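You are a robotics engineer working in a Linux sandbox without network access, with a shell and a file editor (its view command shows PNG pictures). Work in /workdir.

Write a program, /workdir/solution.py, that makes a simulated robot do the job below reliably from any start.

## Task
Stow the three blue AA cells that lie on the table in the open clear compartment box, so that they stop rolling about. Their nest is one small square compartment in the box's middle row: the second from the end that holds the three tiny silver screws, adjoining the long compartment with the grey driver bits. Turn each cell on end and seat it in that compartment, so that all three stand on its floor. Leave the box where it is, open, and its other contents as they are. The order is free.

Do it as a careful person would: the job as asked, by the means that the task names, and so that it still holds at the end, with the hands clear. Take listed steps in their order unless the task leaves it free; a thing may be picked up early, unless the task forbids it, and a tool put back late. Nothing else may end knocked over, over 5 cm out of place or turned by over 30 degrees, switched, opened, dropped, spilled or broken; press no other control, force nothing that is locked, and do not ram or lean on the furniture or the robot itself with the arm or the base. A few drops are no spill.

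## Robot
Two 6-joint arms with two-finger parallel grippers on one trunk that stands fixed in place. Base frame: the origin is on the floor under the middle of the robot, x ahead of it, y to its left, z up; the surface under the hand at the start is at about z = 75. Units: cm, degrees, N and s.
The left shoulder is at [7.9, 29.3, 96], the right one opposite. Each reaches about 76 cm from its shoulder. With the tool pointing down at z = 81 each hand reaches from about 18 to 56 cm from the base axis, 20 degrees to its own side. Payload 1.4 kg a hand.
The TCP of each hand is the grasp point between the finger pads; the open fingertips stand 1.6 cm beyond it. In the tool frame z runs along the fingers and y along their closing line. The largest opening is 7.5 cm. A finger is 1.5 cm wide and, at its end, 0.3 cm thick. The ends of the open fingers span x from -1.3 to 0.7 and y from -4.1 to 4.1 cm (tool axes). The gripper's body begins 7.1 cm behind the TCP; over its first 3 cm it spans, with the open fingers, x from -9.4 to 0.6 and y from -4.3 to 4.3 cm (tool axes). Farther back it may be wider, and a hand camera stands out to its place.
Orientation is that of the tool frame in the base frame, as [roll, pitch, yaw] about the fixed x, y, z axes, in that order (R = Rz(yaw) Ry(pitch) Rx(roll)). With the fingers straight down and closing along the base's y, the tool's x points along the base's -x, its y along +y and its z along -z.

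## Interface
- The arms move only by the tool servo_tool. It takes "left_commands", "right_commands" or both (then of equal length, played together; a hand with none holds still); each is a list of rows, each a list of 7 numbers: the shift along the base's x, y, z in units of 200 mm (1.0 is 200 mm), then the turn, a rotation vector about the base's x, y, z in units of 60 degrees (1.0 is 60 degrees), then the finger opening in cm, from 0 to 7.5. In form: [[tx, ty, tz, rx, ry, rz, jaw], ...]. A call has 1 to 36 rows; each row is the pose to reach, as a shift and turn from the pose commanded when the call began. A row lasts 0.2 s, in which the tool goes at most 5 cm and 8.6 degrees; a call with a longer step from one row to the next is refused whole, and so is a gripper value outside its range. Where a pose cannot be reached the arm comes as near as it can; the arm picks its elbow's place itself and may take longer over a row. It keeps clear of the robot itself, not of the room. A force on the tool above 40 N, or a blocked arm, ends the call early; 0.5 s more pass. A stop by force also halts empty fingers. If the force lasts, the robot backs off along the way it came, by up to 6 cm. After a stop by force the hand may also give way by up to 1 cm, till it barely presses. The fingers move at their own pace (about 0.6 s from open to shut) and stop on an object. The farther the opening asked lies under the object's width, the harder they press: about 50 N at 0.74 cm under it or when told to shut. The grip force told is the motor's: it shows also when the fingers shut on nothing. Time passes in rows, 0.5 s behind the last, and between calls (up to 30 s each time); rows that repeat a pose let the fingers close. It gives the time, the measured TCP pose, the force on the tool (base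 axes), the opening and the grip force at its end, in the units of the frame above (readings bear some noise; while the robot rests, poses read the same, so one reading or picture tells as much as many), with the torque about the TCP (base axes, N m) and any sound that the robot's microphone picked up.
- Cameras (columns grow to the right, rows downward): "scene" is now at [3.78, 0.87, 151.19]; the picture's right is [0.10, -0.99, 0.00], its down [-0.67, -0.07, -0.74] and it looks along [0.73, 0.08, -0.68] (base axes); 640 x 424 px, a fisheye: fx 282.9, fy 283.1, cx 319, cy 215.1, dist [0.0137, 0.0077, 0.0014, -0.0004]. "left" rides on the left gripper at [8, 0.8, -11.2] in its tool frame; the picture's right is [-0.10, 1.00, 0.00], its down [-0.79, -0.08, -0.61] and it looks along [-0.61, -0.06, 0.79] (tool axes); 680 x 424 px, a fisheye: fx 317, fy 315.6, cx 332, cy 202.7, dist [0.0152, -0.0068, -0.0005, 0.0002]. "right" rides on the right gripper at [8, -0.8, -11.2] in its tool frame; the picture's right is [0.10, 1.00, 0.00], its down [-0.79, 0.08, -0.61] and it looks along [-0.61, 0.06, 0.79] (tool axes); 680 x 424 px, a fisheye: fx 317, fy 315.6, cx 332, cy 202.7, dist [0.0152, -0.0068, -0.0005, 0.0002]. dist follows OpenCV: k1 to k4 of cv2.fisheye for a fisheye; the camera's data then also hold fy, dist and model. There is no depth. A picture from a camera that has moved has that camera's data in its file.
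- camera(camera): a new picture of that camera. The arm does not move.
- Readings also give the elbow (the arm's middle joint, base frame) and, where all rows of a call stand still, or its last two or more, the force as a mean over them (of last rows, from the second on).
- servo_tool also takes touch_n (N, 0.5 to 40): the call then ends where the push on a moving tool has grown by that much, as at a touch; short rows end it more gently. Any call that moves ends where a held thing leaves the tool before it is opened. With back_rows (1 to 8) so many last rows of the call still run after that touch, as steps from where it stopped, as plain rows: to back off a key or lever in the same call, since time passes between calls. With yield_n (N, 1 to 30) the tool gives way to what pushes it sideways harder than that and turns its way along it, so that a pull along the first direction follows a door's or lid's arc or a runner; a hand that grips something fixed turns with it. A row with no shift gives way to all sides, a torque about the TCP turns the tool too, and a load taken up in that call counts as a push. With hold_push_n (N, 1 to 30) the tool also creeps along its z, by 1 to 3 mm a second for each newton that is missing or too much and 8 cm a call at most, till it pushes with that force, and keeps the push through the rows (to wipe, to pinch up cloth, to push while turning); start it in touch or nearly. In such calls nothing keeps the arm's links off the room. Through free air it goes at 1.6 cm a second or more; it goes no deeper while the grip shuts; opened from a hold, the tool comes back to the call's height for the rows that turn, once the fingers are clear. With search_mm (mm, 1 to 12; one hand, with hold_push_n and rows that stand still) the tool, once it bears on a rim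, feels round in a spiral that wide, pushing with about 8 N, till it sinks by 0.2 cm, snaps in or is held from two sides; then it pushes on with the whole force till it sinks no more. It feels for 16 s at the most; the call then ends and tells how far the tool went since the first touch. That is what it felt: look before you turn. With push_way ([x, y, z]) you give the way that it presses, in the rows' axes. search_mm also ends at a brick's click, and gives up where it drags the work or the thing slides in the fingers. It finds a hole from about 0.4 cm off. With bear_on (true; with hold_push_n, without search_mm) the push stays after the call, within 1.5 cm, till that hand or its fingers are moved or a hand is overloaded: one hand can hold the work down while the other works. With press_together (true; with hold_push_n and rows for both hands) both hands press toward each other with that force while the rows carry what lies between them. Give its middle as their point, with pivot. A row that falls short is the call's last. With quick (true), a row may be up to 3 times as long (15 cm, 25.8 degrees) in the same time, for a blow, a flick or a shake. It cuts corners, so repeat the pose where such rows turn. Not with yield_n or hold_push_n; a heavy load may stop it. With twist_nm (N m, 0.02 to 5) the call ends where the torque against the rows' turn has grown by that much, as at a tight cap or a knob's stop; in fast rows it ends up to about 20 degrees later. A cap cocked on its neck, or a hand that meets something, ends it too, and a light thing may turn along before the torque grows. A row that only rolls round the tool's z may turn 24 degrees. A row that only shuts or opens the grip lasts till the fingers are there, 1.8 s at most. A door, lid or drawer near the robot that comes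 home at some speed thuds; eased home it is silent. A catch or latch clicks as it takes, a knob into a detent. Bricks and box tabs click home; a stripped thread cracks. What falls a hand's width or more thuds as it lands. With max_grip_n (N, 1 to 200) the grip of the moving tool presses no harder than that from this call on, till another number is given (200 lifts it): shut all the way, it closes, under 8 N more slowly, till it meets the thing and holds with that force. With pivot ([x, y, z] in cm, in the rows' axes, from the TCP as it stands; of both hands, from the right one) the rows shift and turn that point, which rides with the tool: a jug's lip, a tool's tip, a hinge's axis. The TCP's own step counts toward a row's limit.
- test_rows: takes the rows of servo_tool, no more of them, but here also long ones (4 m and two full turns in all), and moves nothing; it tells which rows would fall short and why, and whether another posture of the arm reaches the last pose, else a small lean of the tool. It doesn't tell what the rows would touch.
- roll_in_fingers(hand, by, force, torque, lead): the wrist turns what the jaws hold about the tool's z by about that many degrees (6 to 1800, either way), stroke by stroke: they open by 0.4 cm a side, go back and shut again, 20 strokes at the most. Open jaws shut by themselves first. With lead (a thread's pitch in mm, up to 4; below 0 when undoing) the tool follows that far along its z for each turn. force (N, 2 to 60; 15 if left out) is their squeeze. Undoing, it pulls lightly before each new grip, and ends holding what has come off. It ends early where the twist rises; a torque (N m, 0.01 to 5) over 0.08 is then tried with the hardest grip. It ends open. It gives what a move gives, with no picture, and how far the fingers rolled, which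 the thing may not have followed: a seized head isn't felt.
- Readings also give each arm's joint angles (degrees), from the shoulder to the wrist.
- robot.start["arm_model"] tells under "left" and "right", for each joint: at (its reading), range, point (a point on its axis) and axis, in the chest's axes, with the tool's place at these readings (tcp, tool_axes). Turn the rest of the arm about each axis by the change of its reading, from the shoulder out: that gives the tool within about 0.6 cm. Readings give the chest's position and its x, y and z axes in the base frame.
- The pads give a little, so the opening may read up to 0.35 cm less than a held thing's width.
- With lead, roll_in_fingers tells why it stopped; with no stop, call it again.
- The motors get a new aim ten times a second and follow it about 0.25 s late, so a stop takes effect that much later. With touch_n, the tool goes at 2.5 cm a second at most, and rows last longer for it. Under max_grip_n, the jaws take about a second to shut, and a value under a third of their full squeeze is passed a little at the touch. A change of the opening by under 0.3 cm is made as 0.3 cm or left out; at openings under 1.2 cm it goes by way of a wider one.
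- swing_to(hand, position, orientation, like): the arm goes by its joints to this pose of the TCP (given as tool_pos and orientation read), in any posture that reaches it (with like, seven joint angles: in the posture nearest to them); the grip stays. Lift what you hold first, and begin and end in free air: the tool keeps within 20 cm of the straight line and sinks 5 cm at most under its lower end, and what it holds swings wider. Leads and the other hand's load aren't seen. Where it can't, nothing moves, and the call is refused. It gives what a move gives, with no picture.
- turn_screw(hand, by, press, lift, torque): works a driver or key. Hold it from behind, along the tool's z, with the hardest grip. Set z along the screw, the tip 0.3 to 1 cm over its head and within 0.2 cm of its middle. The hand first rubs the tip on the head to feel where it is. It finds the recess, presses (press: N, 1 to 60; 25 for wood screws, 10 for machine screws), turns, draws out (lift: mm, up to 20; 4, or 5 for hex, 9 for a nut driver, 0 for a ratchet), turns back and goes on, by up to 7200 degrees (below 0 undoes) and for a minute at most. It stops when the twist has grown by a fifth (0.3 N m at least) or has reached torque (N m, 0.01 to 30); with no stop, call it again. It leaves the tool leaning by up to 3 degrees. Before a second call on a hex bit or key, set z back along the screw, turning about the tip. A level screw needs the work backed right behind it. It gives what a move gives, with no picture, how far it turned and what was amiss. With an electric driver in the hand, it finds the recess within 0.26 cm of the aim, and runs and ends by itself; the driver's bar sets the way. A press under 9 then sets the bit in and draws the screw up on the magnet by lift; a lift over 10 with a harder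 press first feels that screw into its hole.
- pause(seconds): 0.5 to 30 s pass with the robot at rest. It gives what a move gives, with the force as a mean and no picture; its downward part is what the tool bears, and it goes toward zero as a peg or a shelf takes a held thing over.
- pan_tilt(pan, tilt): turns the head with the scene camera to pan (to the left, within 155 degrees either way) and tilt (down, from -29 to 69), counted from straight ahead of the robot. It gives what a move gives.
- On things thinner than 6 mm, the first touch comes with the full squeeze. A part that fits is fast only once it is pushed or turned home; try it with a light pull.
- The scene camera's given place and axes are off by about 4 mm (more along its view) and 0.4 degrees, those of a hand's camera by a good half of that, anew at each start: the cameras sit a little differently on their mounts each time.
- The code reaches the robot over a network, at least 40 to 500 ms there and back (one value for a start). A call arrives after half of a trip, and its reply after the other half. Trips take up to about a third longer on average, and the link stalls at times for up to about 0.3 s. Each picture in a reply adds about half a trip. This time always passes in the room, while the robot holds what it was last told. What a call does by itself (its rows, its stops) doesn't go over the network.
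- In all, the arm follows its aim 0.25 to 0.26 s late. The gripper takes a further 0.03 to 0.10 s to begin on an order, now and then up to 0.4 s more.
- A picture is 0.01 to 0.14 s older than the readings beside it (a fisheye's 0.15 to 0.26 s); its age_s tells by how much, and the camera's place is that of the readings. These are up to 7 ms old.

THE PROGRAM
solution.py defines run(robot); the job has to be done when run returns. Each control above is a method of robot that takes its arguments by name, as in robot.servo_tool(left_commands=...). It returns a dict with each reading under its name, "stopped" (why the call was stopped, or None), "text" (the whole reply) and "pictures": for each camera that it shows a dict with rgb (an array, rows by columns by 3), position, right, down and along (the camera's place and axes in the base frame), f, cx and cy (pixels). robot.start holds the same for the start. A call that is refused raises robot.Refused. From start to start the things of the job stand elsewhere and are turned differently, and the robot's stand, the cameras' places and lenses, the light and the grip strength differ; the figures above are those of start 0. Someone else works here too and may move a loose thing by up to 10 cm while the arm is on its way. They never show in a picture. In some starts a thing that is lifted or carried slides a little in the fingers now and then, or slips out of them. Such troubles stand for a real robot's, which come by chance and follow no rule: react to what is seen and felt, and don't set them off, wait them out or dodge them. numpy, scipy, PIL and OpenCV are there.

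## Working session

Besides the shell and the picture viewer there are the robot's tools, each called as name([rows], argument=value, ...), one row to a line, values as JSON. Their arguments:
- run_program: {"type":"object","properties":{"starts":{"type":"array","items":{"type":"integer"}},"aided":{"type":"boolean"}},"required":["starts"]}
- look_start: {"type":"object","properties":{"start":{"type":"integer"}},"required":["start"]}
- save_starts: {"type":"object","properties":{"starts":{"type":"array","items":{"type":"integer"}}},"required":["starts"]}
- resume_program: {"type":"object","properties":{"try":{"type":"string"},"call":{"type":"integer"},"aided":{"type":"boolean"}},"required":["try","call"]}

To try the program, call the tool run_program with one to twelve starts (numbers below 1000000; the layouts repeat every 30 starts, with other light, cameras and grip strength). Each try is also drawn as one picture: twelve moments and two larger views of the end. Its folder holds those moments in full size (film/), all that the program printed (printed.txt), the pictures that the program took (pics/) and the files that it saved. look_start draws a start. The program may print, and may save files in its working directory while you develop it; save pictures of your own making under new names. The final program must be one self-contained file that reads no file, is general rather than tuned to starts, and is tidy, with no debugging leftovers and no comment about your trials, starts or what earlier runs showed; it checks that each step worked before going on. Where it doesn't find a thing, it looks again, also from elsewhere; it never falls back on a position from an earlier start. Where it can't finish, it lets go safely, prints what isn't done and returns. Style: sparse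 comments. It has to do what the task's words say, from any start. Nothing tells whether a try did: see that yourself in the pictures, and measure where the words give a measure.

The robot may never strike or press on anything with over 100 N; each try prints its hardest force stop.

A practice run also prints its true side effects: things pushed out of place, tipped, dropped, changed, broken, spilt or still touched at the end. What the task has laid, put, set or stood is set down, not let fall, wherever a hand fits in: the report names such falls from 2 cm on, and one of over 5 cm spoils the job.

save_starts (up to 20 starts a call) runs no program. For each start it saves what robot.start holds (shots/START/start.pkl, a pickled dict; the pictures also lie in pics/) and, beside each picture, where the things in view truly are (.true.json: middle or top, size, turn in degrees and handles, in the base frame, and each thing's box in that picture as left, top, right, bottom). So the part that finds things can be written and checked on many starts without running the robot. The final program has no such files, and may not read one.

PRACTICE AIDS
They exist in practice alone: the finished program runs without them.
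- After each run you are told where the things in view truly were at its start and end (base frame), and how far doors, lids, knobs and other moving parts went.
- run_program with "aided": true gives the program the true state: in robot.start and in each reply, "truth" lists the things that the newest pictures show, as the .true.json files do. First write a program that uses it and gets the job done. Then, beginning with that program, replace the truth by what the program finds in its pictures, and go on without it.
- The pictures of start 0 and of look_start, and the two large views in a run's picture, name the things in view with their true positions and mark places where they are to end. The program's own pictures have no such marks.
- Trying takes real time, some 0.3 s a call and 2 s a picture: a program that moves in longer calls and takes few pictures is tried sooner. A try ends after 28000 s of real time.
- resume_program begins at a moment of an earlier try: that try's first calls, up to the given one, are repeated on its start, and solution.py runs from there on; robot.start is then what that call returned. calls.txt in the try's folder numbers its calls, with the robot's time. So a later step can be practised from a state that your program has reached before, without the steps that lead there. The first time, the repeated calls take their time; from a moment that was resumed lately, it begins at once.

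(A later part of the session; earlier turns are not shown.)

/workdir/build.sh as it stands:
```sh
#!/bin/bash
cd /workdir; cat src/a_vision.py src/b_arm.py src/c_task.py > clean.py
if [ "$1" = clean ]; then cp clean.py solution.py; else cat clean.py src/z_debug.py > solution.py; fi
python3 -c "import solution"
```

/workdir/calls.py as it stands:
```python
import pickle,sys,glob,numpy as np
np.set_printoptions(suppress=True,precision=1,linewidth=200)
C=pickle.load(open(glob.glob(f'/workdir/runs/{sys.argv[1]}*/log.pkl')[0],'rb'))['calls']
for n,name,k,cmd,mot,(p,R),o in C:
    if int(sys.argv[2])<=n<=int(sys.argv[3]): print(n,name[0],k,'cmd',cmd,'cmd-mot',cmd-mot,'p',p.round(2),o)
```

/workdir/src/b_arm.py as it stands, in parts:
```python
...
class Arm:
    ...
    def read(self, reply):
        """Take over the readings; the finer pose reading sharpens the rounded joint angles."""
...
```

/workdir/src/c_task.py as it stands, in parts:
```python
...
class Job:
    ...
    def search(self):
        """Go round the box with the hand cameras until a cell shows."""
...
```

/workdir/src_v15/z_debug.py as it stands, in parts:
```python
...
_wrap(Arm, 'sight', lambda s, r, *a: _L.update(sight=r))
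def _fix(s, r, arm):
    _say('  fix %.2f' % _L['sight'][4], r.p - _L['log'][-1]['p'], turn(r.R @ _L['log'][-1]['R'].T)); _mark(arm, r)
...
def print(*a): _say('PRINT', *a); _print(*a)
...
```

run_program(starts=[1,3,4,5,7,9,10,11], aided=true)

```text
start 1: the program ran to its end; ended at 133 s after 72 calls; force stops 0; side effects: battery is still touched; picture: runs/016_start1/film.png
truly, at the start (base frame, cm): aa battery middle [49.3, 12.8, 75.7], turned 149.0 degrees; spare compartment top [47.9, -16.6, 75.2], turned 90.0 degrees; aa battery middle [49.3, -45.3, 75.7], turned 86.0 degrees; aa battery middle [31.5, 4.0, 75.7], turned -93.0 degrees; bit holder middle [40.9, -15.1, 75.6], turned 88.0 degrees; flat driver bit middle [42.1, -17.4, 75.5], turned -90.0 degrees; cross driver bit middle [42.1, -16.4, 75.5], turned -92.0 degrees; steel bolt middle [40.8, -9.3, 75.4], turned 96.0 degrees; steel bolt middle [40.5, -8.9, 75.4], turned -83.0 degrees; steel bolt middle [40.7, -7.8, 75.4], turned 94.0 degrees; brass bolt middle [41.1, -7.2, 75.4], turned -88.0 degrees; steel bolt middle [40.8, -6.3, 75.4], turned 89.0 degrees; compartment box middle [46.8, -10.0, 76.9], turned 90.0 degrees; nylon wing screw middle [40.5, -4.9, 75.5], turned 90.0 degrees; nylon wing screw middle [40.7, -4.0, 75.5], turned -90.0 degrees; nylon wing screw middle [40.5, -3.1, 75.5], turned 90.0 degrees
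truly, at the end (base frame, cm): aa battery middle [49.3, 12.8, 75.7], turned 149.0 degrees; spare compartment top [47.9, -16.6, 75.2], turned 90.0 degrees; aa battery middle [47.8, -26.5, 82.0], turned 104.0 degrees; aa battery middle [31.5, 4.0, 75.7], turned -93.0 degrees; short screw middle [42.7, -21.5, 75.4], turned -6.0 degrees; servo lead hank middle [54.6, -20.2, 76.7], turned 90.0 degrees; short screw middle [41.8, -20.6, 75.4], turned -82.0 degrees; short screw middle [40.6, -21.8, 75.4], turned 141.0 degrees; flat driver bit middle [42.1, -17.4, 75.5], turned -90.0 degrees; cross driver bit middle [42.1, -16.4, 75.5], turned -92.0 degrees; bit holder middle [40.9, -15.1, 75.6], turned 88.0 degrees; servo lead hank middle [54.6, -13.9, 76.4], turned 90.0 degrees; compartment box middle [46.8, -10.0, 76.9], turned 90.0 degrees; black screw middle [40.0, -12.2, 75.5], turned 44.0 degrees; black screw middle [42.4, -10.7, 75.5], turned 83.0 degrees; steel bolt middle [40.8, -9.3, 75.4], turned 96.0 degrees
truly, parts that move: rudder turns from 0 (shut) to 25 (open) degrees: 0 at the start, 0 to 0 on the way, 0 at the end; elevator turns from 0 (shut) to 25 (open) degrees: -0 at the start, -0 to -0 on the way, -0 at the end; tail wheel turns from 0 (shut) to 360 (open) degrees: -0 at the start, -0 to -0 on the way, -0 at the end; servo tester power button slides from 0 (shut) to 2 (open) mm: -0 at the start, -0 to -0 on the way, -0 at the end; servo tester knob turns from -120 (shut) to 120 (open) degrees: -120 at the start, -120 to -120 on the way, -120 at the end; kitchen scale tare button slides from 0 (shut) to 2 (open) mm: -0 at the start, -0 to -0 on the way, -0 at the end; left box catch turns from 0 (shut) to 80 (open) degrees: 80 at the start, 80 to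 80 on the way, 80 at the end; servo arm turns from -60 (shut) to 60 (open) degrees: -60 at the start, -60 to -60 on the way, -60 at the end
_Rb(robot))
         ~~~~^^^^^^^^^^^^
  File "solution.py", line 1188, in run
    job.work()
    ~~~~~~~~^^
  File "solution.py", line 1175, in work
    self.advance(cell)
    ~~~~~~~~~~~~^^^^^^
  File "solution.py", line 1135, in advance
    return self.seat(cell)
           ~~~~~~~~~^^^^^^
  File "solution.py", line 1106, in seat
    held = checked(False)
  File "solution.py", line 1098, in checked
    view = self.look(arm, on_box)
  File "solution.py", line 1231, in g
    if after: after(s, r, *a)
              ~~~~~^^^^^^^^^^
TypeError: _fix() takes 3 positional arguments but 4 were given

seated 0

start 3: the program ran to its end; ended at 103 s after 53 calls; force stops 0; side effects: battery is still touched; picture: runs/016_start3/film.png
truly, at the start (base frame, cm): aa battery middle [64.6, 20.0, 75.7], turned 161.0 degrees; spare compartment top [52.9, -11.6, 75.2], turned 90.0 degrees; aa battery middle [36.8, -29.4, 75.7], turned -66.0 degrees; aa battery middle [37.0, 8.3, 75.7], turned 121.0 degrees; bit holder middle [45.9, -10.1, 75.6], turned 88.0 degrees; flat driver bit middle [47.1, -12.4, 75.5], turned -90.0 degrees; cross driver bit middle [47.1, -11.4, 75.5], turned -92.0 degrees; steel bolt middle [45.8, -4.3, 75.4], turned 96.0 degrees; steel bolt middle [45.5, -3.9, 75.4], turned -83.0 degrees; steel bolt middle [45.7, -2.8, 75.4], turned 94.0 degrees; steel bolt middle [45.8, -1.3, 75.4], turned 89.0 degrees; compartment box middle [51.8, -5.0, 76.9], turned 90.0 degrees; nylon wing screw middle [45.5, 0.1, 75.5], turned 90.0 degrees; nylon wing screw middle [45.7, 1.0, 75.5], turned -90.0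 degrees; nylon wing screw middle [45.5, 1.9, 75.5], turned 90.0 degrees; servo lead hank middle [59.6, -15.2, 76.7], turned 90.0 degrees
truly, at the end (base frame, cm): aa battery middle [64.6, 20.0, 75.7], turned 161.0 degrees; spare compartment top [52.9, -11.6, 75.2], turned 90.0 degrees; aa battery middle [52.9, -21.4, 82.2], turned -75.0 degrees; aa battery middle [37.0, 8.3, 75.7], turned 121.0 degrees; short screw middle [47.7, -16.5, 75.4], turned -6.0 degrees; servo lead hank middle [59.6, -15.2, 76.7], turned 90.0 degrees; short screw middle [46.8, -15.6, 75.4], turned -82.0 degrees; short screw middle [45.6, -16.8, 75.4], turned 141.0 degrees; flat driver bit middle [47.1, -12.4, 75.5], turned -90.0 degrees; cross driver bit middle [47.1, -11.4, 75.5], turned -92.0 degrees; bit holder middle [45.9, -10.1, 75.6], turned 88.0 degrees; servo lead hank middle [59.6, -8.9, 76.4], turned 90.0 degrees; compartment box middle [51.8, -5.0, 76.9], turned 90.0 degrees; black screw middle [45.0, -7.2, 75.5], turned 44.0 degrees; black screw middle [47.4, -5.7, 75.5], turned 83.0 degrees; steel bolt middle [45.8, -4.3, 75.4], turned 96.0 degrees
truly, parts that move: rudder turns from 0 (shut) to 25 (open) degrees: 0 at the start, 0 to 0 on the way, 0 at the end; compartment box lid turns from 0 (shut) to 181 (open) degrees: 181 at the start, 181 to 181 on the way, 181 at the end
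_Rb(robot))
         ~~~~^^^^^^^^^^^^
  File "solution.py", line 1188, in run
    job.work()
    ~~~~~~~~^^
  File "solution.py", line 1175, in work
    self.advance(cell)
    ~~~~~~~~~~~~^^^^^^
  File "solution.py", line 1135, in advance
    return self.seat(cell)
           ~~~~~~~~~^^^^^^
  File "solution.py", line 1106, in seat
    held = checked(False)
  File "solution.py", line 1098, in checked
    view = self.look(arm, on_box)
  File "solution.py", line 1231, in g
    if after: after(s, r, *a)
              ~~~~~^^^^^^^^^^
TypeError: _fix() takes 3 positional arguments but 4 were given

seated 0

start 4: the program ran to its end; ended at 143 s after 65 calls; force stops 0; side effects: battery is still touched; picture: runs/016_start4/film.png
truly, at the start (base frame, cm): aa battery middle [57.6, 19.3, 75.7], turned -20.0 degrees; spare compartment top [47.9, -16.6, 75.2], turned 90.0 degrees; aa battery middle [32.3, -38.2, 75.7], turned 137.0 degrees; aa battery middle [38.4, 8.0, 75.7], turned -62.0 degrees; bit holder middle [40.9, -15.1, 75.6], turned 88.0 degrees; flat driver bit middle [42.1, -17.4, 75.5], turned -90.0 degrees; cross driver bit middle [42.1, -16.4, 75.5], turned -92.0 degrees; steel bolt middle [40.8, -9.3, 75.4], turned 96.0 degrees; steel bolt middle [40.5, -8.9, 75.4], turned -83.0 degrees; steel bolt middle [40.7, -7.8, 75.4], turned 94.0 degrees; brass bolt middle [41.1, -7.2, 75.4], turned -88.0 degrees; steel bolt middle [40.8, -6.3, 75.4], turned 89.0 degrees; compartment box middle [46.8, -10.0, 76.9], turned 90.0 degrees; nylon wing screw middle [40.5, -4.9, 75.5], turned 90.0 degrees; nylon wing screw middle [40.7, -4.0, 75.5], turned -90.0 degrees; nylon wing screw middle [40.5, -3.1, 75.5], turned 90.0 degrees
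truly, at the end (base frame, cm): aa battery middle [57.6, 19.3, 75.7], turned -20.0 degrees; spare compartment top [47.9, -16.6, 75.2], turned 90.0 degrees; aa battery middle [47.9, -26.3, 82.2], turned 38.0 degrees; aa battery middle [38.4, 8.0, 75.7], turned -62.0 degrees; short screw middle [42.7, -21.5, 75.4], turned -6.0 degrees; servo lead hank middle [54.6, -20.2, 76.7], turned 90.0 degrees; short screw middle [41.8, -20.6, 75.4], turned -82.0 degrees; short screw middle [40.6, -21.8, 75.4], turned 141.0 degrees; flat driver bit middle [42.1, -17.4, 75.5], turned -90.0 degrees; cross driver bit middle [42.1, -16.4, 75.5], turned -92.0 degrees; bit holder middle [40.9, -15.1, 75.6], turned 88.0 degrees; servo lead hank middle [54.6, -13.9, 76.4], turned 90.0 degrees; compartment box middle [46.8, -10.0, 76.9], turned 90.0 degrees; black screw middle [40.0, -12.2, 75.5], turned 44.0 degrees; black screw middle [42.4, -10.7, 75.5], turned 83.0 degrees; steel bolt middle [40.8, -9.3, 75.4], turned 96.0 degrees
truly, parts that move: rudder turns from 0 (shut) to 25 (open) degrees: 0 at the start, 0 to 0 on the way, 0 at the end; elevator turns from 0 (shut) to 25 (open) degrees: -0 at the start, -0 to -0 on the way, -0 at the end; tail wheel turns from 0 (shut) to 360 (open) degrees: -0 at the start, -0 to -0 on the way, -0 at the end; compartment box lid turns from 0 (shut) to 181 (open) degrees: 181 at the start, 181 to 181 on the way, 181 at the end
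_Rb(robot))
         ~~~~^^^^^^^^^^^^
  File "solution.py", line 1188, in run
    job.work()
    ~~~~~~~~^^
  File "solution.py", line 1175, in work
    self.advance(cell)
    ~~~~~~~~~~~~^^^^^^
  File "solution.py", line 1135, in advance
    return self.seat(cell)
           ~~~~~~~~~^^^^^^
  File "solution.py", line 1106, in seat
    held = checked(False)
  File "solution.py", line 1098, in checked
    view = self.look(arm, on_box)
  File "solution.py", line 1231, in g
    if after: after(s, r, *a)
              ~~~~~^^^^^^^^^^
TypeError: _fix() takes 3 positional arguments but 4 were given

seated 0

start 5: the program ran to its end; ended at 99 s after 52 calls; force stops 0; side effects: battery is still touched; picture: runs/016_start5/film.png
truly, at the start (base frame, cm): aa battery middle [61.0, 16.2, 75.7], turned 111.0 degrees; spare compartment top [52.9, -11.6, 75.2], turned 90.0 degrees; aa battery middle [53.0, -31.7, 75.7], turned -13.0 degrees; aa battery middle [48.1, 26.4, 75.7], turned 173.0 degrees; nylon wing screw middle [45.7, 1.0, 75.5], turned -90.0 degrees; nylon wing screw middle [45.5, 0.1, 75.5], turned 90.0 degrees; bit holder middle [45.9, -10.1, 75.6], turned 88.0 degrees; steel bolt middle [45.8, -1.3, 75.4], turned 89.0 degrees; flat driver bit middle [47.1, -12.4, 75.5], turned -90.0 degrees; cross driver bit middle [47.1, -11.4, 75.5], turned -92.0 degrees; steel bolt middle [45.8, -4.3, 75.4], turned 96.0 degrees; steel bolt middle [45.5, -3.9, 75.4], turned -83.0 degrees; steel bolt middle [45.7, -2.8, 75.4], turned 94.0 degrees; compartment box middle [51.8, -5.0, 76.9], turned 90.0 degrees; servo lead hank middle [59.6, -1.0, 76.4], turned 90.0 degrees; servo lead hank middle [59.6, -15.2, 76.7], turned 90.0 degrees
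truly, at the end (base frame, cm): aa battery middle [61.0, 16.2, 75.7], turned 111.0 degrees; spare compartment top [52.9, -11.6, 75.2], turned 90.0 degrees; aa battery middle [52.9, -21.2, 82.3], turned 78.0 degrees; aa battery middle [48.1, 26.4, 75.7], turned 173.0 degrees; short screw middle [47.7, -16.5, 75.4], turned -6.0 degrees; servo lead hank middle [59.6, -15.2, 76.7], turned 90.0 degrees; short screw middle [46.8, -15.6, 75.4], turned -82.0 degrees; short screw middle [45.6, -16.8, 75.4], turned 141.0 degrees; flat driver bit middle [47.1, -12.4, 75.5], turned -90.0 degrees; cross driver bit middle [47.1, -11.4, 75.5], turned -92.0 degrees; bit holder middle [45.9, -10.1, 75.6], turned 88.0 degrees; servo lead hank middle [59.6, -8.9, 76.4], turned 90.0 degrees; compartment box middle [51.8, -5.0, 76.9], turned 90.0 degrees; black screw middle [45.0, -7.2, 75.5], turned 44.0 degrees; black screw middle [47.4, -5.7, 75.5], turned 83.0 degrees; steel bolt middle [45.8, -4.3, 75.4], turned 96.0 degrees
truly, parts that move: rudder turns from 0 (shut) to 25 (open) degrees: 0 at the start, 0 to 0 on the way, 0 at the end
_Rb(robot))
         ~~~~^^^^^^^^^^^^
  File "solution.py", line 1188, in run
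    job.work()
    ~~~~~~~~^^
  File "solution.py", line 1175, in work
    self.advance(cell)
    ~~~~~~~~~~~~^^^^^^
  File "solution.py", line 1135, in advance
    return self.seat(cell)
           ~~~~~~~~~^^^^^^
  File "solution.py", line 1106, in seat
    held = checked(False)
  File "solution.py", line 1098, in checked
    view = self.look(arm, on_box)
  File "solution.py", line 1231, in g
    if after: after(s, r, *a)
              ~~~~~^^^^^^^^^^
TypeError: _fix() takes 3 positional arguments but 4 were given

seated 0

start 7: the program ran to its end; ended at 151 s after 76 calls; force stops 0; side effects: battery is still touched; picture: runs/016_start7/film.png
truly, at the start (base frame, cm): aa battery middle [54.0, 26.1, 75.7], turned 49.0 degrees; spare compartment top [48.0, -6.6, 75.2], turned 90.0 degrees; aa battery middle [53.0, -32.2, 75.7], turned -157.0 degrees; aa battery middle [34.6, 32.7, 75.7], turned -140.0 degrees; bit holder middle [40.9, -5.1, 75.6], turned 88.0 degrees; black screw middle [40.0, -2.2, 75.5], turned 44.0 degrees; flat driver bit middle [42.1, -7.4, 75.5], turned -90.0 degrees; cross driver bit middle [42.1, -6.4, 75.5], turned -92.0 degrees; steel bolt middle [40.8, 0.7, 75.4], turned 96.0 degrees; steel bolt middle [40.5, 1.1, 75.4], turned -83.0 degrees; black screw middle [42.5, -0.7, 75.5], turned 83.0 degrees; steel bolt middle [40.7, 2.2, 75.4], turned 94.0 degrees; brass bolt middle [41.1, 2.9, 75.4], turned -88.0 degrees; steel bolt middle [40.8, 3.7, 75.4], turned 89.0 degrees; nylon wing screw middle [40.5, 5.1, 75.5], turned 90.0 degrees; nylon wing screw middle [40.7, 6.0, 75.5], turned -90.0 degrees
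truly, at the end (base frame, cm): aa battery middle [54.0, 26.1, 75.7], turned 49.0 degrees; spare compartment top [48.0, -6.6, 75.2], turned 90.0 degrees; aa battery middle [48.0, -16.3, 82.3], turned -10.0 degrees; aa battery middle [34.6, 32.7, 75.7], turned -140.0 degrees; short screw middle [42.7, -11.4, 75.4], turned -6.0 degrees; servo lead hank middle [54.6, -10.1, 76.7], turned 90.0 degrees; short screw middle [41.8, -10.6, 75.4], turned -82.0 degrees; short screw middle [40.6, -11.8, 75.4], turned 141.0 degrees; flat driver bit middle [42.1, -7.4, 75.5], turned -90.0 degrees; cross driver bit middle [42.1, -6.4, 75.5], turned -92.0 degrees; bit holder middle [40.9, -5.1, 75.6], turned 88.0 degrees; servo lead hank middle [54.6, -3.9, 76.4], turned 90.0 degrees; compartment box middle [46.8, 0.0, 76.9], turned 90.0 degrees; black screw middle [40.0, -2.2, 75.5], turned 44.0 degrees; black screw middle [42.5, -0.7, 75.5], turned 83.0 degrees; steel bolt middle [40.8, 0.7, 75.4], turned 96.0 degrees
truly, parts that move: rudder turns from 0 (shut) to 25 (open) degrees: 0 at the start, 0 to 0 on the way, 0 at the end; elevator turns from 0 (shut) to 25 (open) degrees: -0 at the start, -0 to -0 on the way, -0 at the end; servo tester power button slides from 0 (shut) to 2 (open) mm: -0 at the start, -0 to -0 on the way, -0 at the end; servo tester knob turns from -120 (shut) to 120 (open) degrees: -120 at the start, -120 to -120 on the way, -120 at the end; kitchen scale tare button slides from 0 (shut) to 2 (open) mm: -0 at the start, -0 to -0 on the way, -0 at the end; servo arm turns from -60 (shut) to 60 (open) degrees: -60 at the start, -60 to -60 on the way, -60 at the end; left box catch turns from 0 (shut) to 80 (open) degrees: 80 at the start, 80 to 80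 on the way, 80 at the end
_Rb(robot))
         ~~~~^^^^^^^^^^^^
  File "solution.py", line 1188, in run
    job.work()
    ~~~~~~~~^^
  File "solution.py", line 1175, in work
    self.advance(cell)
    ~~~~~~~~~~~~^^^^^^
  File "solution.py", line 1135, in advance
    return self.seat(cell)
           ~~~~~~~~~^^^^^^
  File "solution.py", line 1106, in seat
    held = checked(False)
  File "solution.py", line 1098, in checked
    view = self.look(arm, on_box)
  File "solution.py", line 1231, in g
    if after: after(s, r, *a)
              ~~~~~^^^^^^^^^^
TypeError: _fix() takes 3 positional arguments but 4 were given

seated 0

start 9: the program ran to its end; ended at 137 s after 71 calls; force stops 0; side effects: battery is still touched; picture: runs/016_start9/film.png
truly, at the start (base frame, cm): aa battery middle [40.0, 26.8, 75.7], turned 36.0 degrees; spare compartment top [52.9, -11.6, 75.2], turned 90.0 degrees; aa battery middle [57.6, -31.6, 75.7], turned -156.0 degrees; aa battery middle [51.6, 19.2, 75.7], turned -126.0 degrees; bit holder middle [45.9, -10.1, 75.6], turned 88.0 degrees; cross driver bit middle [47.1, -11.4, 75.5], turned -92.0 degrees; flat driver bit middle [47.1, -12.4, 75.5], turned -90.0 degrees; steel bolt middle [45.5, -3.9, 75.4], turned -83.0 degrees; steel bolt middle [45.7, -2.8, 75.4], turned 94.0 degrees; nylon wing screw middle [45.7, 1.0, 75.5], turned -90.0 degrees; steel bolt middle [45.8, -1.3, 75.4], turned 89.0 degrees; compartment box middle [51.8, -5.0, 76.9], turned 90.0 degrees; servo lead hank middle [59.6, -15.2, 76.7], turned 90.0 degrees; servo lead hank middle [59.6, -8.9, 76.4], turned 90.0 degrees; servo lead hank middle [59.6, -1.0, 76.4], turned 90.0 degrees; compartment box lid middle [70.1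, -5.0, 78.0], turned to 181.0 degrees (shut 0.0, open 181.0)
truly, at the end (base frame, cm): aa battery middle [40.0, 26.8, 75.7], turned 36.0 degrees; spare compartment top [52.9, -11.6, 75.2], turned 90.0 degrees; aa battery middle [52.9, -21.3, 82.2], turned 113.0 degrees; aa battery middle [51.6, 19.2, 75.7], turned -126.0 degrees; short screw middle [47.7, -16.5, 75.4], turned -6.0 degrees; servo lead hank middle [59.6, -15.2, 76.7], turned 90.0 degrees; short screw middle [46.8, -15.6, 75.4], turned -82.0 degrees; short screw middle [45.6, -16.8, 75.4], turned 141.0 degrees; flat driver bit middle [47.1, -12.4, 75.5], turned -90.0 degrees; cross driver bit middle [47.1, -11.4, 75.5], turned -92.0 degrees; bit holder middle [45.9, -10.1, 75.6], turned 88.0 degrees; servo lead hank middle [59.6, -8.9, 76.4], turned 90.0 degrees; compartment box middle [51.8, -5.0, 76.9], turned 90.0 degrees; black screw middle [45.0, -7.2, 75.5], turned 44.0 degrees; black screw middle [47.4, -5.7, 75.5], turned 83.0 degrees; steel bolt middle [45.8, -4.3, 75.4], turned 96.0 degrees
truly, parts that move: compartment box lid turns from 0 (shut) to 181 (open) degrees: 181 at the start, 181 to 181 on the way, 181 at the end; rudder turns from 0 (shut) to 25 (open) degrees: 0 at the start, 0 to 0 on the way, 0 at the end; kitchen scale tare button slides from 0 (shut) to 2 (open) mm: -0 at the start, -0 to -0 on the way, -0 at the end; servo tester knob turns from -120 (shut) to 120 (open) degrees: -120 at the start, -120 to -120 on the way, -120 at the end
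_Rb(robot))
         ~~~~^^^^^^^^^^^^
  File "solution.py", line 1188, in run
    job.work()
    ~~~~~~~~^^
  File "solution.py", line 1175, in work
    self.advance(cell)
    ~~~~~~~~~~~~^^^^^^
  File "solution.py", line 1135, in advance
    return self.seat(cell)
           ~~~~~~~~~^^^^^^
  File "solution.py", line 1106, in seat
    held = checked(False)
  File "solution.py", line 1098, in checked
    view = self.look(arm, on_box)
  File "solution.py", line 1231, in g
    if after: after(s, r, *a)
              ~~~~~^^^^^^^^^^
TypeError: _fix() takes 3 positional arguments but 4 were given

seated 0

start 10: the program ran to its end; ended at 126 s after 64 calls; force stops 0; side effects: battery is still touched; picture: runs/016_start10/film.png
truly, at the start (base frame, cm): aa battery middle [37.2, 29.5, 75.7], turned -52.0 degrees; spare compartment top [43.0, -6.6, 75.2], turned 90.0 degrees; aa battery middle [28.3, -20.8, 75.7], turned 81.0 degrees; aa battery middle [44.3, 27.1, 75.7], turned 152.0 degrees; black screw middle [35.0, -2.2, 75.5], turned 44.0 degrees; bit holder middle [35.9, -5.1, 75.6], turned 88.0 degrees; cross driver bit middle [37.1, -6.4, 75.5], turned -92.0 degrees; flat driver bit middle [37.1, -7.4, 75.5], turned -90.0 degrees; steel bolt middle [35.8, 0.7, 75.4], turned 96.0 degrees; steel bolt middle [35.5, 1.1, 75.4], turned -83.0 degrees; black screw middle [37.4, -0.7, 75.5], turned 83.0 degrees; steel bolt middle [35.7, 2.2, 75.4], turned 94.0 degrees; brass bolt middle [36.1, 2.8, 75.4], turned -88.0 degrees; steel bolt middle [35.8, 3.7, 75.4], turned 89.0 degrees; nylon wing screw middle [35.5, 5.1, 75.5], turned 90.0 degrees; nylon wing screw middle [35.7, 6.0, 75.5], turned -90.0 degrees
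truly, at the end (base frame, cm): aa battery middle [37.2, 29.5, 75.7], turned -52.0 degrees; spare compartment top [43.0, -6.6, 75.2], turned 90.0 degrees; aa battery middle [42.8, -16.4, 82.2], turned 84.0 degrees; aa battery middle [44.3, 27.1, 75.7], turned 152.0 degrees; short screw middle [37.7, -11.5, 75.4], turned -6.0 degrees; servo lead hank middle [49.6, -10.2, 76.7], turned 90.0 degrees; short screw middle [36.8, -10.6, 75.4], turned -82.0 degrees; short screw middle [35.6, -11.8, 75.4], turned 141.0 degrees; flat driver bit middle [37.1, -7.4, 75.5], turned -90.0 degrees; cross driver bit middle [37.1, -6.4, 75.5], turned -92.0 degrees; bit holder middle [35.9, -5.1, 75.6], turned 88.0 degrees; servo lead hank middle [49.6, -3.9, 76.4], turned 90.0 degrees; compartment box middle [41.8, 0.0, 76.9], turned 90.0 degrees; black screw middle [35.0, -2.2, 75.5], turned 44.0 degrees; black screw middle [37.4, -0.7, 75.5], turned 83.0 degrees; steel bolt middle [35.8, 0.7, 75.4], turned 96.0 degrees
truly, parts that move: rudder turns from 0 (shut) to 25 (open) degrees: 0 at the start, 0 to 0 on the way, 0 at the end; elevator turns from 0 (shut) to 25 (open) degrees: -0 at the start, -0 to -0 on the way, -0 at the end; tail wheel turns from 0 (shut) to 360 (open) degrees: -0 at the start, -0 to -0 on the way, -0 at the end
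_Rb(robot))
         ~~~~^^^^^^^^^^^^
  File "solution.py", line 1188, in run
    job.work()
    ~~~~~~~~^^
  File "solution.py", line 1175, in work
    self.advance(cell)
    ~~~~~~~~~~~~^^^^^^
  File "solution.py", line 1135, in advance
    return self.seat(cell)
           ~~~~~~~~~^^^^^^
  File "solution.py", line 1106, in seat
    held = checked(False)
  File "solution.py", line 1098, in checked
    view = self.look(arm, on_box)
  File "solution.py", line 1231, in g
    if after: after(s, r, *a)
              ~~~~~^^^^^^^^^^
TypeError: _fix() takes 3 positional arguments but 4 were given

seated 0

start 11: the program ran to its end; ended at 124 s after 67 calls; force stops 0; side effects: battery is still touched; picture: runs/016_start11/film.png
truly, at the start (base frame, cm): aa battery middle [56.4, 20.7, 75.7], turned 1.0 degrees; spare compartment top [52.9, -11.6, 75.2], turned 90.0 degrees; aa battery middle [55.6, -25.1, 75.7], turned -85.0 degrees; aa battery middle [42.8, 10.9, 75.7], turned -2.0 degrees; bit holder middle [45.9, -10.1, 75.6], turned 88.0 degrees; flat driver bit middle [47.1, -12.4, 75.5], turned -90.0 degrees; cross driver bit middle [47.1, -11.4, 75.5], turned -92.0 degrees; steel bolt middle [45.5, -3.9, 75.4], turned -83.0 degrees; black screw middle [47.4, -5.7, 75.5], turned 83.0 degrees; steel bolt middle [45.8, -1.3, 75.4], turned 89.0 degrees; nylon wing screw middle [45.5, 0.1, 75.5], turned 90.0 degrees; nylon wing screw middle [45.7, 1.0, 75.5], turned -90.0 degrees; nylon wing screw middle [45.5, 1.9, 75.5], turned 90.0 degrees; compartment box middle [51.8, -5.0, 76.9], turned 90.0 degrees; nylon wing screw middle [45.7, 2.8, 75.5], turned -90.0 degrees; rudder middle [68.4, 55.7, 90.6], turned to 0.0 degrees (shut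 0.0, open 25.0)
truly, at the end (base frame, cm): aa battery middle [56.4, 20.7, 75.7], turned 1.0 degrees; spare compartment top [52.9, -11.6, 75.2], turned 90.0 degrees; aa battery middle [52.8, -21.4, 82.3], turned -159.0 degrees; aa battery middle [42.8, 10.9, 75.7], turned -2.0 degrees; short screw middle [47.7, -16.5, 75.4], turned -6.0 degrees; servo lead hank middle [59.6, -15.2, 76.7], turned 90.0 degrees; short screw middle [46.8, -15.6, 75.4], turned -82.0 degrees; short screw middle [45.6, -16.8, 75.4], turned 141.0 degrees; flat driver bit middle [47.1, -12.4, 75.5], turned -90.0 degrees; cross driver bit middle [47.1, -11.4, 75.5], turned -92.0 degrees; bit holder middle [45.9, -10.1, 75.6], turned 88.0 degrees; servo lead hank middle [59.6, -8.9, 76.4], turned 90.0 degrees; compartment box middle [51.8, -5.0, 76.9], turned 90.0 degrees; black screw middle [45.0, -7.2, 75.5], turned 44.0 degrees; black screw middle [47.4, -5.7, 75.5], turned 83.0 degrees; steel bolt middle [45.8, -4.3, 75.4], turned 96.0 degrees
truly, parts that move: rudder turns from 0 (shut) to 25 (open) degrees: 0 at the start, 0 to 0 on the way, 0 at the end; compartment box lid turns from 0 (shut) to 181 (open) degrees: 181 at the start, 181 to 181 on the way, 181 at the end
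_Rb(robot))
         ~~~~^^^^^^^^^^^^
  File "solution.py", line 1188, in run
    job.work()
    ~~~~~~~~^^
  File "solution.py", line 1175, in work
    self.advance(cell)
    ~~~~~~~~~~~~^^^^^^
  File "solution.py", line 1135, in advance
    return self.seat(cell)
           ~~~~~~~~~^^^^^^
  File "solution.py", line 1106, in seat
    held = checked(False)
  File "solution.py", line 1098, in checked
    view = self.look(arm, on_box)
  File "solution.py", line 1231, in g
    if after: after(s, r, *a)
              ~~~~~^^^^^^^^^^
TypeError: _fix() takes 3 positional arguments but 4 were given

seated 0
```

```bash
cd /workdir && sed -i 's/^def _fix(s, r, arm):/def _fix(s, r, arm, *a):/' src/z_debug.py && ./build.sh && cat > sm.py <<'E'
# summary of runs: python3 sm.py 017
import glob,sys,re
for d in sorted(glob.glob(f'/workdir/runs/{sys.argv[1]}*'),key=lambda d:int(d.split('start')[1])):
    try: T=open(d+'/dbg.txt').read().split('\n')
    except OSError: print(d,'no dbg');continue
    print(d.split('/')[-1],T[-2])
    for l in T:
        m=re.search(r'obs . off ([\d.]+)',l)
        if 'PRINT' in l or 'REPLY' in l or 'Error' in l or 'NOTE' in l: print('   ',l[:170])
    S=[l for l in T if '] seated' in l]
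    if S:
        last=S[-1].split(']')[0]
        for l in S:
            if l.startswith(last): print('   ',l[:150])
E
```

```text
(no output)
```

run_program(starts=[1,3], aided=true)

```text
start 1: the program ran to its end; ended at 489 s after 311 calls; force stops 0; side effects: none; picture: runs/017_start1/film.png
truly, at the start (base frame, cm): aa battery middle [49.3, 12.8, 75.7], turned 149.0 degrees; spare compartment top [47.9, -16.6, 75.2], turned 90.0 degrees; aa battery middle [49.3, -45.3, 75.7], turned 86.0 degrees; aa battery middle [31.5, 4.0, 75.7], turned -93.0 degrees; bit holder middle [40.9, -15.1, 75.6], turned 88.0 degrees; flat driver bit middle [42.1, -17.4, 75.5], turned -90.0 degrees; cross driver bit middle [42.1, -16.4, 75.5], turned -92.0 degrees; steel bolt middle [40.8, -9.3, 75.4], turned 96.0 degrees; steel bolt middle [40.5, -8.9, 75.4], turned -83.0 degrees; steel bolt middle [40.7, -7.8, 75.4], turned 94.0 degrees; brass bolt middle [41.1, -7.2, 75.4], turned -88.0 degrees; steel bolt middle [40.8, -6.3, 75.4], turned 89.0 degrees; compartment box middle [46.8, -10.0, 76.9], turned 90.0 degrees; nylon wing screw middle [40.5, -4.9, 75.5], turned 90.0 degrees; nylon wing screw middle [40.7, -4.0, 75.5], turned -90.0 degrees; nylon wing screw middle [40.5, -3.1, 75.5], turned 90.0 degrees
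truly, at the end (base frame, cm): aa battery middle [46.8, -29.7, 77.5], turned -43.0 degrees; spare compartment top [48.0, -16.6, 75.2], turned 90.0 degrees; aa battery middle [47.3, -17.4, 77.7], turned 167.0 degrees; aa battery middle [48.8, -16.6, 77.7], turned 166.0 degrees; short screw middle [40.6, -21.8, 75.4], turned 141.0 degrees; short screw middle [42.7, -21.5, 75.4], turned -6.0 degrees; short screw middle [41.8, -20.6, 75.4], turned -82.0 degrees; flat driver bit middle [42.1, -17.4, 75.5], turned -90.0 degrees; cross driver bit middle [42.1, -16.4, 75.5], turned -92.0 degrees; bit holder middle [40.9, -15.1, 75.6], turned 88.0 degrees; rudder middle [63.4, 50.7, 90.6], turned to 0.0 degrees (shut 0.0, open 25.0); black screw middle [40.0, -12.2, 75.5], turned 44.0 degrees; elevator middle [64.1, 50.9, 84.2], turned to -0.0 degrees (shut 0.0, open 25.0); servo lead hank middle [54.6, -20.2, 76.7], turned 90.0 degrees; black screw middle [42.5, -10.7, 75.5], turned 83.0 degrees; steel bolt middle [40.8, -9.3, 75.4], turned 96.0 degrees
truly, parts that move: rudder turns from 0 (shut) to 25 (open) degrees: 0 at the start, 0 to 0 on the way, 0 at the end; elevator turns from 0 (shut) to 25 (open) degrees: -0 at the start, -0 to -0 on the way, -0 at the end; tail wheel turns from 0 (shut) to 360 (open) degrees: -0 at the start, -0 to -0 on the way, -0 at the end; servo tester power button slides from 0 (shut) to 2 (open) mm: -0 at the start, -0 to -0 on the way, -0 at the end; servo tester knob turns from -120 (shut) to 120 (open) degrees: -120 at the start, -120 to -120 on the way, -120 at the end; kitchen scale tare button slides from 0 (shut) to 2 (open) mm: -0 at the start, -0 to -0 on the way, -0 at the end; compartment box lid turns from 0 (shut) to 181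 (open) degrees: 181 at the start, 181 to 181 on the way, 181 at the end; left box catch turns from 0 (shut) to 80 (open) degrees: 80 at the start, 80 to 80 on the way, 80 at the end
Setback: the right arm cannot reach [ 47.  -30.1  83.5]
Setback: the right arm cannot reach [ 47.  -30.2  83.5]
Setback: the right arm cannot reach [ 47.  -30.2  83.5]
Setback: the right arm cannot reach [ 47.  -30.2  83.5]
Setback: the right arm cannot reach [ 47.  -30.2  83.5]
Setback: the right arm cannot reach [ 47.  -30.2  83.5]
seated 2

start 3: the program ran to its end; ended at 488 s after 274 calls; force stops 0; side effects: none; picture: runs/017_start3/film.png
truly, at the start (base frame, cm): aa battery middle [64.6, 20.0, 75.7], turned 161.0 degrees; spare compartment top [52.9, -11.6, 75.2], turned 90.0 degrees; aa battery middle [36.8, -29.4, 75.7], turned -66.0 degrees; aa battery middle [37.0, 8.3, 75.7], turned 121.0 degrees; bit holder middle [45.9, -10.1, 75.6], turned 88.0 degrees; flat driver bit middle [47.1, -12.4, 75.5], turned -90.0 degrees; cross driver bit middle [47.1, -11.4, 75.5], turned -92.0 degrees; steel bolt middle [45.8, -4.3, 75.4], turned 96.0 degrees; steel bolt middle [45.5, -3.9, 75.4], turned -83.0 degrees; steel bolt middle [45.7, -2.8, 75.4], turned 94.0 degrees; steel bolt middle [45.8, -1.3, 75.4], turned 89.0 degrees; compartment box middle [51.8, -5.0, 76.9], turned 90.0 degrees; nylon wing screw middle [45.5, 0.1, 75.5], turned 90.0 degrees; nylon wing screw middle [45.7, 1.0, 75.5], turned -90.0 degrees; nylon wing screw middle [45.5, 1.9, 75.5], turned 90.0 degrees; servo lead hank middle [59.6, -15.2, 76.7], turned 90.0 degrees
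truly, at the end (base frame, cm): aa battery middle [53.2, -10.5, 77.7], turned 164.0 degrees; spare compartment top [53.0, -11.6, 75.2], turned 90.0 degrees; aa battery middle [52.1, -12.5, 77.7], turned 164.0 degrees; aa battery middle [54.1, -12.5, 77.7], turned 164.0 degrees; flat driver bit middle [47.1, -12.4, 75.5], turned -90.0 degrees; cross driver bit middle [47.1, -11.4, 75.5], turned -92.0 degrees; bit holder middle [46.0, -10.1, 75.6], turned 88.0 degrees; rudder middle [68.4, 55.7, 90.6], turned to 0.0 degrees (shut 0.0, open 25.0); hex nut middle [44.6, 6.6, 75.4], turned 130.0 degrees; hex nut middle [46.2, 7.0, 75.4], turned 176.0 degrees
truly, parts that move: rudder turns from 0 (shut) to 25 (open) degrees: 0 at the start, 0 to 0 on the way, 0 at the end; compartment box lid turns from 0 (shut) to 181 (open) degrees: 181 at the start, 181 to 181 on the way, 181 at the end; kitchen scale tare button slides from 0 (shut) to 2 (open) mm: -0 at the start, -0 to -0 on the way, -0 at the end
seated 3
```

```bash
cd /workdir; python3 sm.py 017; grep -E 'plan|held|seated|down|grip 1.9' runs/017_start1/dbg.txt | cut -c1-170 | head -36
```

```text
017_start1 [311 489s] end cpu 22
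    [268 430s] PRINT Setback: the right arm cannot reach [ 47.  -30.1  83.5]
    [276 443s] PRINT Setback: the right arm cannot reach [ 47.  -30.2  83.5]
    [284 454s] PRINT Setback: the right arm cannot reach [ 47.  -30.2  83.5]
    [292 464s] PRINT Setback: the right arm cannot reach [ 47.  -30.2  83.5]
    [300 474s] PRINT Setback: the right arm cannot reach [ 47.  -30.2  83.5]
    [308 485s] PRINT Setback: the right arm cannot reach [ 47.  -30.2  83.5]
    [192 301s] seated [-0.75 -0.85] moved [-0.14 -0.1 ] score 0.75 err [-0.05  0.03  0.  ] yaw 167.0 tilt 90
    [192 301s] seated [0.85 0.06] moved [-0.06 -0.06] score 0.79 err [0.05 0.14 0.  ] yaw 166.0 tilt 90
017_start3 [274 488s] end cpu 17
    [271 482s] seated [-0.88 -0.92] moved [-0.18 -0.18] score 0.91 err [0.02 0.06 0.  ] yaw 164.0 tilt 90
    [271 482s] seated [ 1.11 -0.93] moved [-0.06 -0.06] score 0.89 err [0.01 0.05 0.  ] yaw 164.0 tilt 90
    [271 482s] seated [0.22 1.05] moved [ 0.14 -0.1 ] score 0.89 err [0.02 0.03 0.  ] yaw 164.0 tilt 90
[37 72s] carry r [ -4.   -23.    75.71] yaw -45 tilt 30 held [-0.19  0.    1.57]
[45 83s] down [ 0.12 -0.13 -0.07]
[56 98s] carry r [  0.   -19.5   75.71] yaw -90 tilt -47 held [-0.37 -0.    1.81]
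[64 115s] down [ 0.14 -0.06  0.07]
[66 117s] plan [-0.65 -0.7 ] [-0.9 -0.9] (np.float64(0.5), 20)
[74 130s] held [0.67 0.03 3.14] d [-0.03  0.03  0.05] tilt 18.3 loc [  1.02 -16.46  82.15] yaw -4 lean 2 mis 0.05 ev 0.0 err [ 0.02  0.14 -0.05] yaw 78.0 tilt 90
[80 136s] held [0.68 0.03 3.1 ] d [-0.02  0.03  0.01] tilt 19.1 loc [ 0.32 -7.14 82.23] yaw -179 lean 1 mis 0.06 ev 0.0 err [0.02 0.16 0.03] yaw 165.0 tilt 90
[94 148s] down [ 0.28  0.08 -0.  ]
[95 149s] grip 1.9 1.87 tip [ 0.18 -7.36 79.13]
[98 152s] seated [-0.61 -0.75] moved [-0.02  0.06] score 0.91 err [-0.01  0.13  0.  ] yaw 170.0 tilt 90
[124 205s] carry l [-12.9   16.    75.71] yaw 45 tilt 0 held [-0.08  0.    1.16]
[132 218s] down [-0.01 -0.16 -0.08]
[145 241s] carry r [  0.   -19.5   75.71] yaw -90 tilt -47 held [-0.49 -0.    1.88]
[154 260s] down [ 0.15 -0.03 -0.04]
[156 262s] plan [0.7 0.8] [0.95 0.15] (np.float64(20.5), 20)
[167 277s] held [ 0.91 -0.02  3.22] d [ 0.   -0.02  0.09] tilt 19.1 loc [  1.08 -16.32  82.07] yaw 21 lean 1 mis 0.10 ev 0.0 err [-0.02  0.18 -0.03] yaw -81.0 tilt 89
[173 283s] held [ 0.91 -0.01  3.23] d [ 0.   -0.01  0.1 ] tilt 19.1 loc [ 1.74 -5.73 83.36] yaw 134 lean 0 mis 0.10 ev 0.0 err [ 0.04  0.07 -0.04] yaw -130.0 tilt 89
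[188 297s] down [-0.04 -0.02 -0.01]
[189 298s] grip 1.9 1.9 tip [ 1.88 -6.46 79.32]
[192 301s] seated [-0.75 -0.85] moved [-0.14 -0.1 ] score 0.75 err [-0.05  0.03  0.  ] yaw 167.0 tilt 90
[192 301s] seated [0.85 0.06] moved [-0.06 -0.06] score 0.79 err [0.05 0.14 0.  ] yaw 166.0 tilt 90
[207 322s] carry l [-12.9    4.    75.71] yaw 210 tilt 0 held [-0.16 -0.    1.13]
[215 336s] down [-0.02 -0.11  0.04]
[230 368s] carry l [-12.9    4.    75.71] yaw 240 tilt 0 held [-0.19 -0.    1.23]
[238 377s] down [ 0.14 -0.14 -0.1 ]
[258 410s] carry r [  0.   -19.5   75.71] yaw -90 tilt -47 held [-0.46  0.    1.94]
[266 428s] down [0.04 0.07 0.22]
[268 430s] plan [-0.9  1. ] [-0.9   1.05] (np.float64(120.5), 20)
[276 443s] plan [-0.9  1. ] [-0.9   1.05] (np.float64(120.5), 20)
[284 454s] plan [-0.9  1. ] [-0.9   1.05] (np.float64(120.5), 20)
[292 464s] plan [-0.9  1. ] [-0.9   1.05] (np.float64(120.5), 20)
[300 474s] plan [-0.9  1. ] [-0.9   1.05] (np.float64(120.5), 20)
[308 485s] plan [-0.9  1. ] [-0.9   1.05] (np.float64(120.5), 20)
```

```bash
cd /workdir && python3 calls.py 017_start1 81 97; python3 calls.py 017_start3 255 270; grep -h -B1 'grip 1.9' runs/01[57]*/dbg.txt | grep down | cut -d']' -f2 | tr '\n' ' '
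```

```text
81 r 6 cmd [14.7 37.  93.  35.2 90.6 13.2] cmd-mot [-0.1  0.7  0.3 -0.5  0.4 -0. ] p [ 46.8 -17.8  82.6] 1.27
82 r 1 cmd [15.6 37.1 93.  35.  90.6 13.2] cmd-mot [ 0.3  0.7 -0.3  0.1  0.3 -0. ] p [ 46.7 -17.8  82.3] 1.27
83 r 1 cmd [15.6 37.1 92.4 35.6 90.6 13.9] cmd-mot [ 0.3  0.3 -0.3  0.2  0.3  0.5] p [ 46.8 -17.7  82.3] 1.27
84 r 1 cmd [15.7 35.7 92.4 35.6 90.6 13.9] cmd-mot [ 0.3 -1.1  0.1 -0.3  0.2  0.3] p [ 46.8 -17.7  82.5] 1.27
86 r 1 cmd [14.7 35.2 94.2 34.3 89.6 13.9] cmd-mot [-0.2 -1.1  0.6 -0.5 -0.2  0.2] p [ 46.6 -17.8  82.3] 1.27
88 r 2 cmd [15.5 37.2 94.6 33.3 90.6 13.9] cmd-mot [ 0.4  0.9  0.  -0.1  0.1  0.1] p [ 46.6 -17.9  81.9] 1.27
89 r 2 cmd [15.5 37.7 94.6 32.6 89.7 13.1] cmd-mot [ 0.4  0.6  0.  -0.3 -0.1 -0.1] p [ 46.6 -17.8  81.4] 1.27
90 r 1 cmd [15.5 37.9 95.2 32.  89.7 13.1] cmd-mot [ 0.4  1.  -0.3  0.1 -0.1 -0.1] p [ 46.5 -17.9  81.1] 1.27
91 r 1 cmd [15.5 38.3 94.8 32.  89.7 13.1] cmd-mot [ 0.4  0.8 -0.4 -0.1 -0.2 -0.1] p [ 46.5 -17.9  80.8] 1.27
92 r 1 cmd [15.5 38.6 94.8 31.1 89.7 13.1] cmd-mot [ 0.3  0.8  0.2 -0.7 -0.2 -0.1] p [ 46.8 -17.8  80.9] 1.27
93 r 2 cmd [15.5 38.8 95.8 30.6 89.7 13.1] cmd-mot [ 0.3  1.   0.8 -0.8 -0.1 -0.1] p [ 46.8 -17.8  80.8] 1.27
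94 r 1 cmd [15.2 37.7 95.  31.3 89.8 13.3] cmd-mot [-0.  -0.1  0.1 -0.1 -0.1 -0. ] p [ 46.9 -17.7  80.8] 1.27
95 r 2 cmd [15.2 37.7 95.  31.3 89.8 13.3] cmd-mot [ 0.  -0.1  0.1 -0.1 -0.1 -0. ] p [ 46.9 -17.7  80.8] 1.87
96 r 6 cmd [15.2 34.8 92.7 35.7 89.8 13.3] cmd-mot [ 0.1 -0.6 -0.6  0.5  0.1  0. ] p [ 46.8 -17.7  83. ] 1.87
97 r 3 cmd [15.2 32.1 89.8 41.1 89.8 13.3] cmd-mot [ 0.1 -0.9 -0.4  0.4  0.   0. ] p [ 46.9 -17.7  85.9] 7.46
256 r 3 cmd [ 21.3  57.5  52.9  61.7  70.8 -73.1] cmd-mot [ 0.2 -1.  -0.5 -0.2  0.   0. ] p [ 51.6 -10.5  81.8] 1.29
257 r 1 cmd [ 20.6  57.4  52.3  61.7  70.8 -73.1] cmd-mot [-0.3 -0.9  0.3 -0.2 -0.1 -0. ] p [ 52.2 -10.2  82.6] 1.29
258 r 1 cmd [ 20.6  57.4  52.9  61.7  70.8 -73.1] cmd-mot [-0.2 -0.5 -0.5  0.   0.1  0.2] p [ 51.8 -10.5  82.3] 1.29
259 r 1 cmd [ 21.3  58.8  52.3  62.2  70.8 -73.1] cmd-mot [ 0.3  0.6 -0.3 -0.1  0.   0.2] p [ 51.9 -10.5  82.4] 1.29
261 r 2 cmd [ 21.4  59.   54.   60.2  70.2 -73.1] cmd-mot [ 0.2  0.7  0.3 -0.2 -0.4 -0.1] p [ 52.  -10.3  81.8] 1.29
262 r 2 cmd [ 20.6  59.3  54.5  59.5  70.2 -73.9] cmd-mot [-0.3  0.7  0.  -0.2 -0.2 -0.4] p [ 51.8 -10.3  81.3] 1.29
263 r 1 cmd [ 20.6  59.5  54.9  58.9  70.2 -73.9] cmd-mot [-0.3  0.8 -0.1 -0.  -0.2 -0.4] p [ 51.9 -10.3  80.9] 1.29
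264 r 1 cmd [ 20.6  59.6  54.6  58.5  70.2 -73.9] cmd-mot [-0.3  0.7 -0.4 -0.  -0.2 -0.4] p [ 52.  -10.3  80.8] 1.29
265 r 1 cmd [ 20.6  59.8  55.5  58.   70.2 -73.9] cmd-mot [-0.3  0.8  0.4 -0.3 -0.2 -0.4] p [ 52.  -10.3  80.7] 1.29
266 r 2 cmd [ 20.6  60.   55.8  57.6  70.2 -73.9] cmd-mot [-0.3  1.1  0.6 -0.7 -0.2 -0.4] p [ 52.  -10.3  80.7] 1.29
267 r 1 cmd [ 20.8  58.8  55.2  58.2  70.4 -73.4] cmd-mot [-0.  -0.  -0.  -0.1  0.   0.1] p [ 52.  -10.2  80.8] 1.29
268 r 2 cmd [ 20.8  58.8  55.2  58.2  70.4 -73.4] cmd-mot [-0.  -0.  -0.  -0.1  0.   0.1] p [ 52.  -10.2  80.8] 1.87
269 r 6 cmd [ 20.6  56.9  51.8  62.6  70.4 -73.4] cmd-mot [-0.2 -0.7 -0.4  0.5 -0.1  0. ] p [ 52.2 -10.2  83. ] 1.87
270 r 3 cmd [ 20.5  56.4  46.1  68.7  70.4 -73.4] cmd-mot [-0.2 -0.4 -1.7  1.2  0.   0. ] p [ 52.  -10.2  85.7] 7.49
 down [0.18 0.11 0.05  down [ 0.22  0.09 -0.15  down [ 0.01 -0.02  0.03  down [ 0.13  0.2  -0.33  down [-0.02 -0.05 -0.    down [ 0.06  0.03 -0.02  down [-0.09 -0.05 -0.19  down [0.13 0.09 0.01  down [ 0.12  0.07 -0.04  down [ 0.28  0.08 -0.    down [-0.04 -0.02 -0.01  down [ 0.21  0.14 -0.03  down [ 0.05  0.09 -0.07  down [0.07 0.13 0.01 
```

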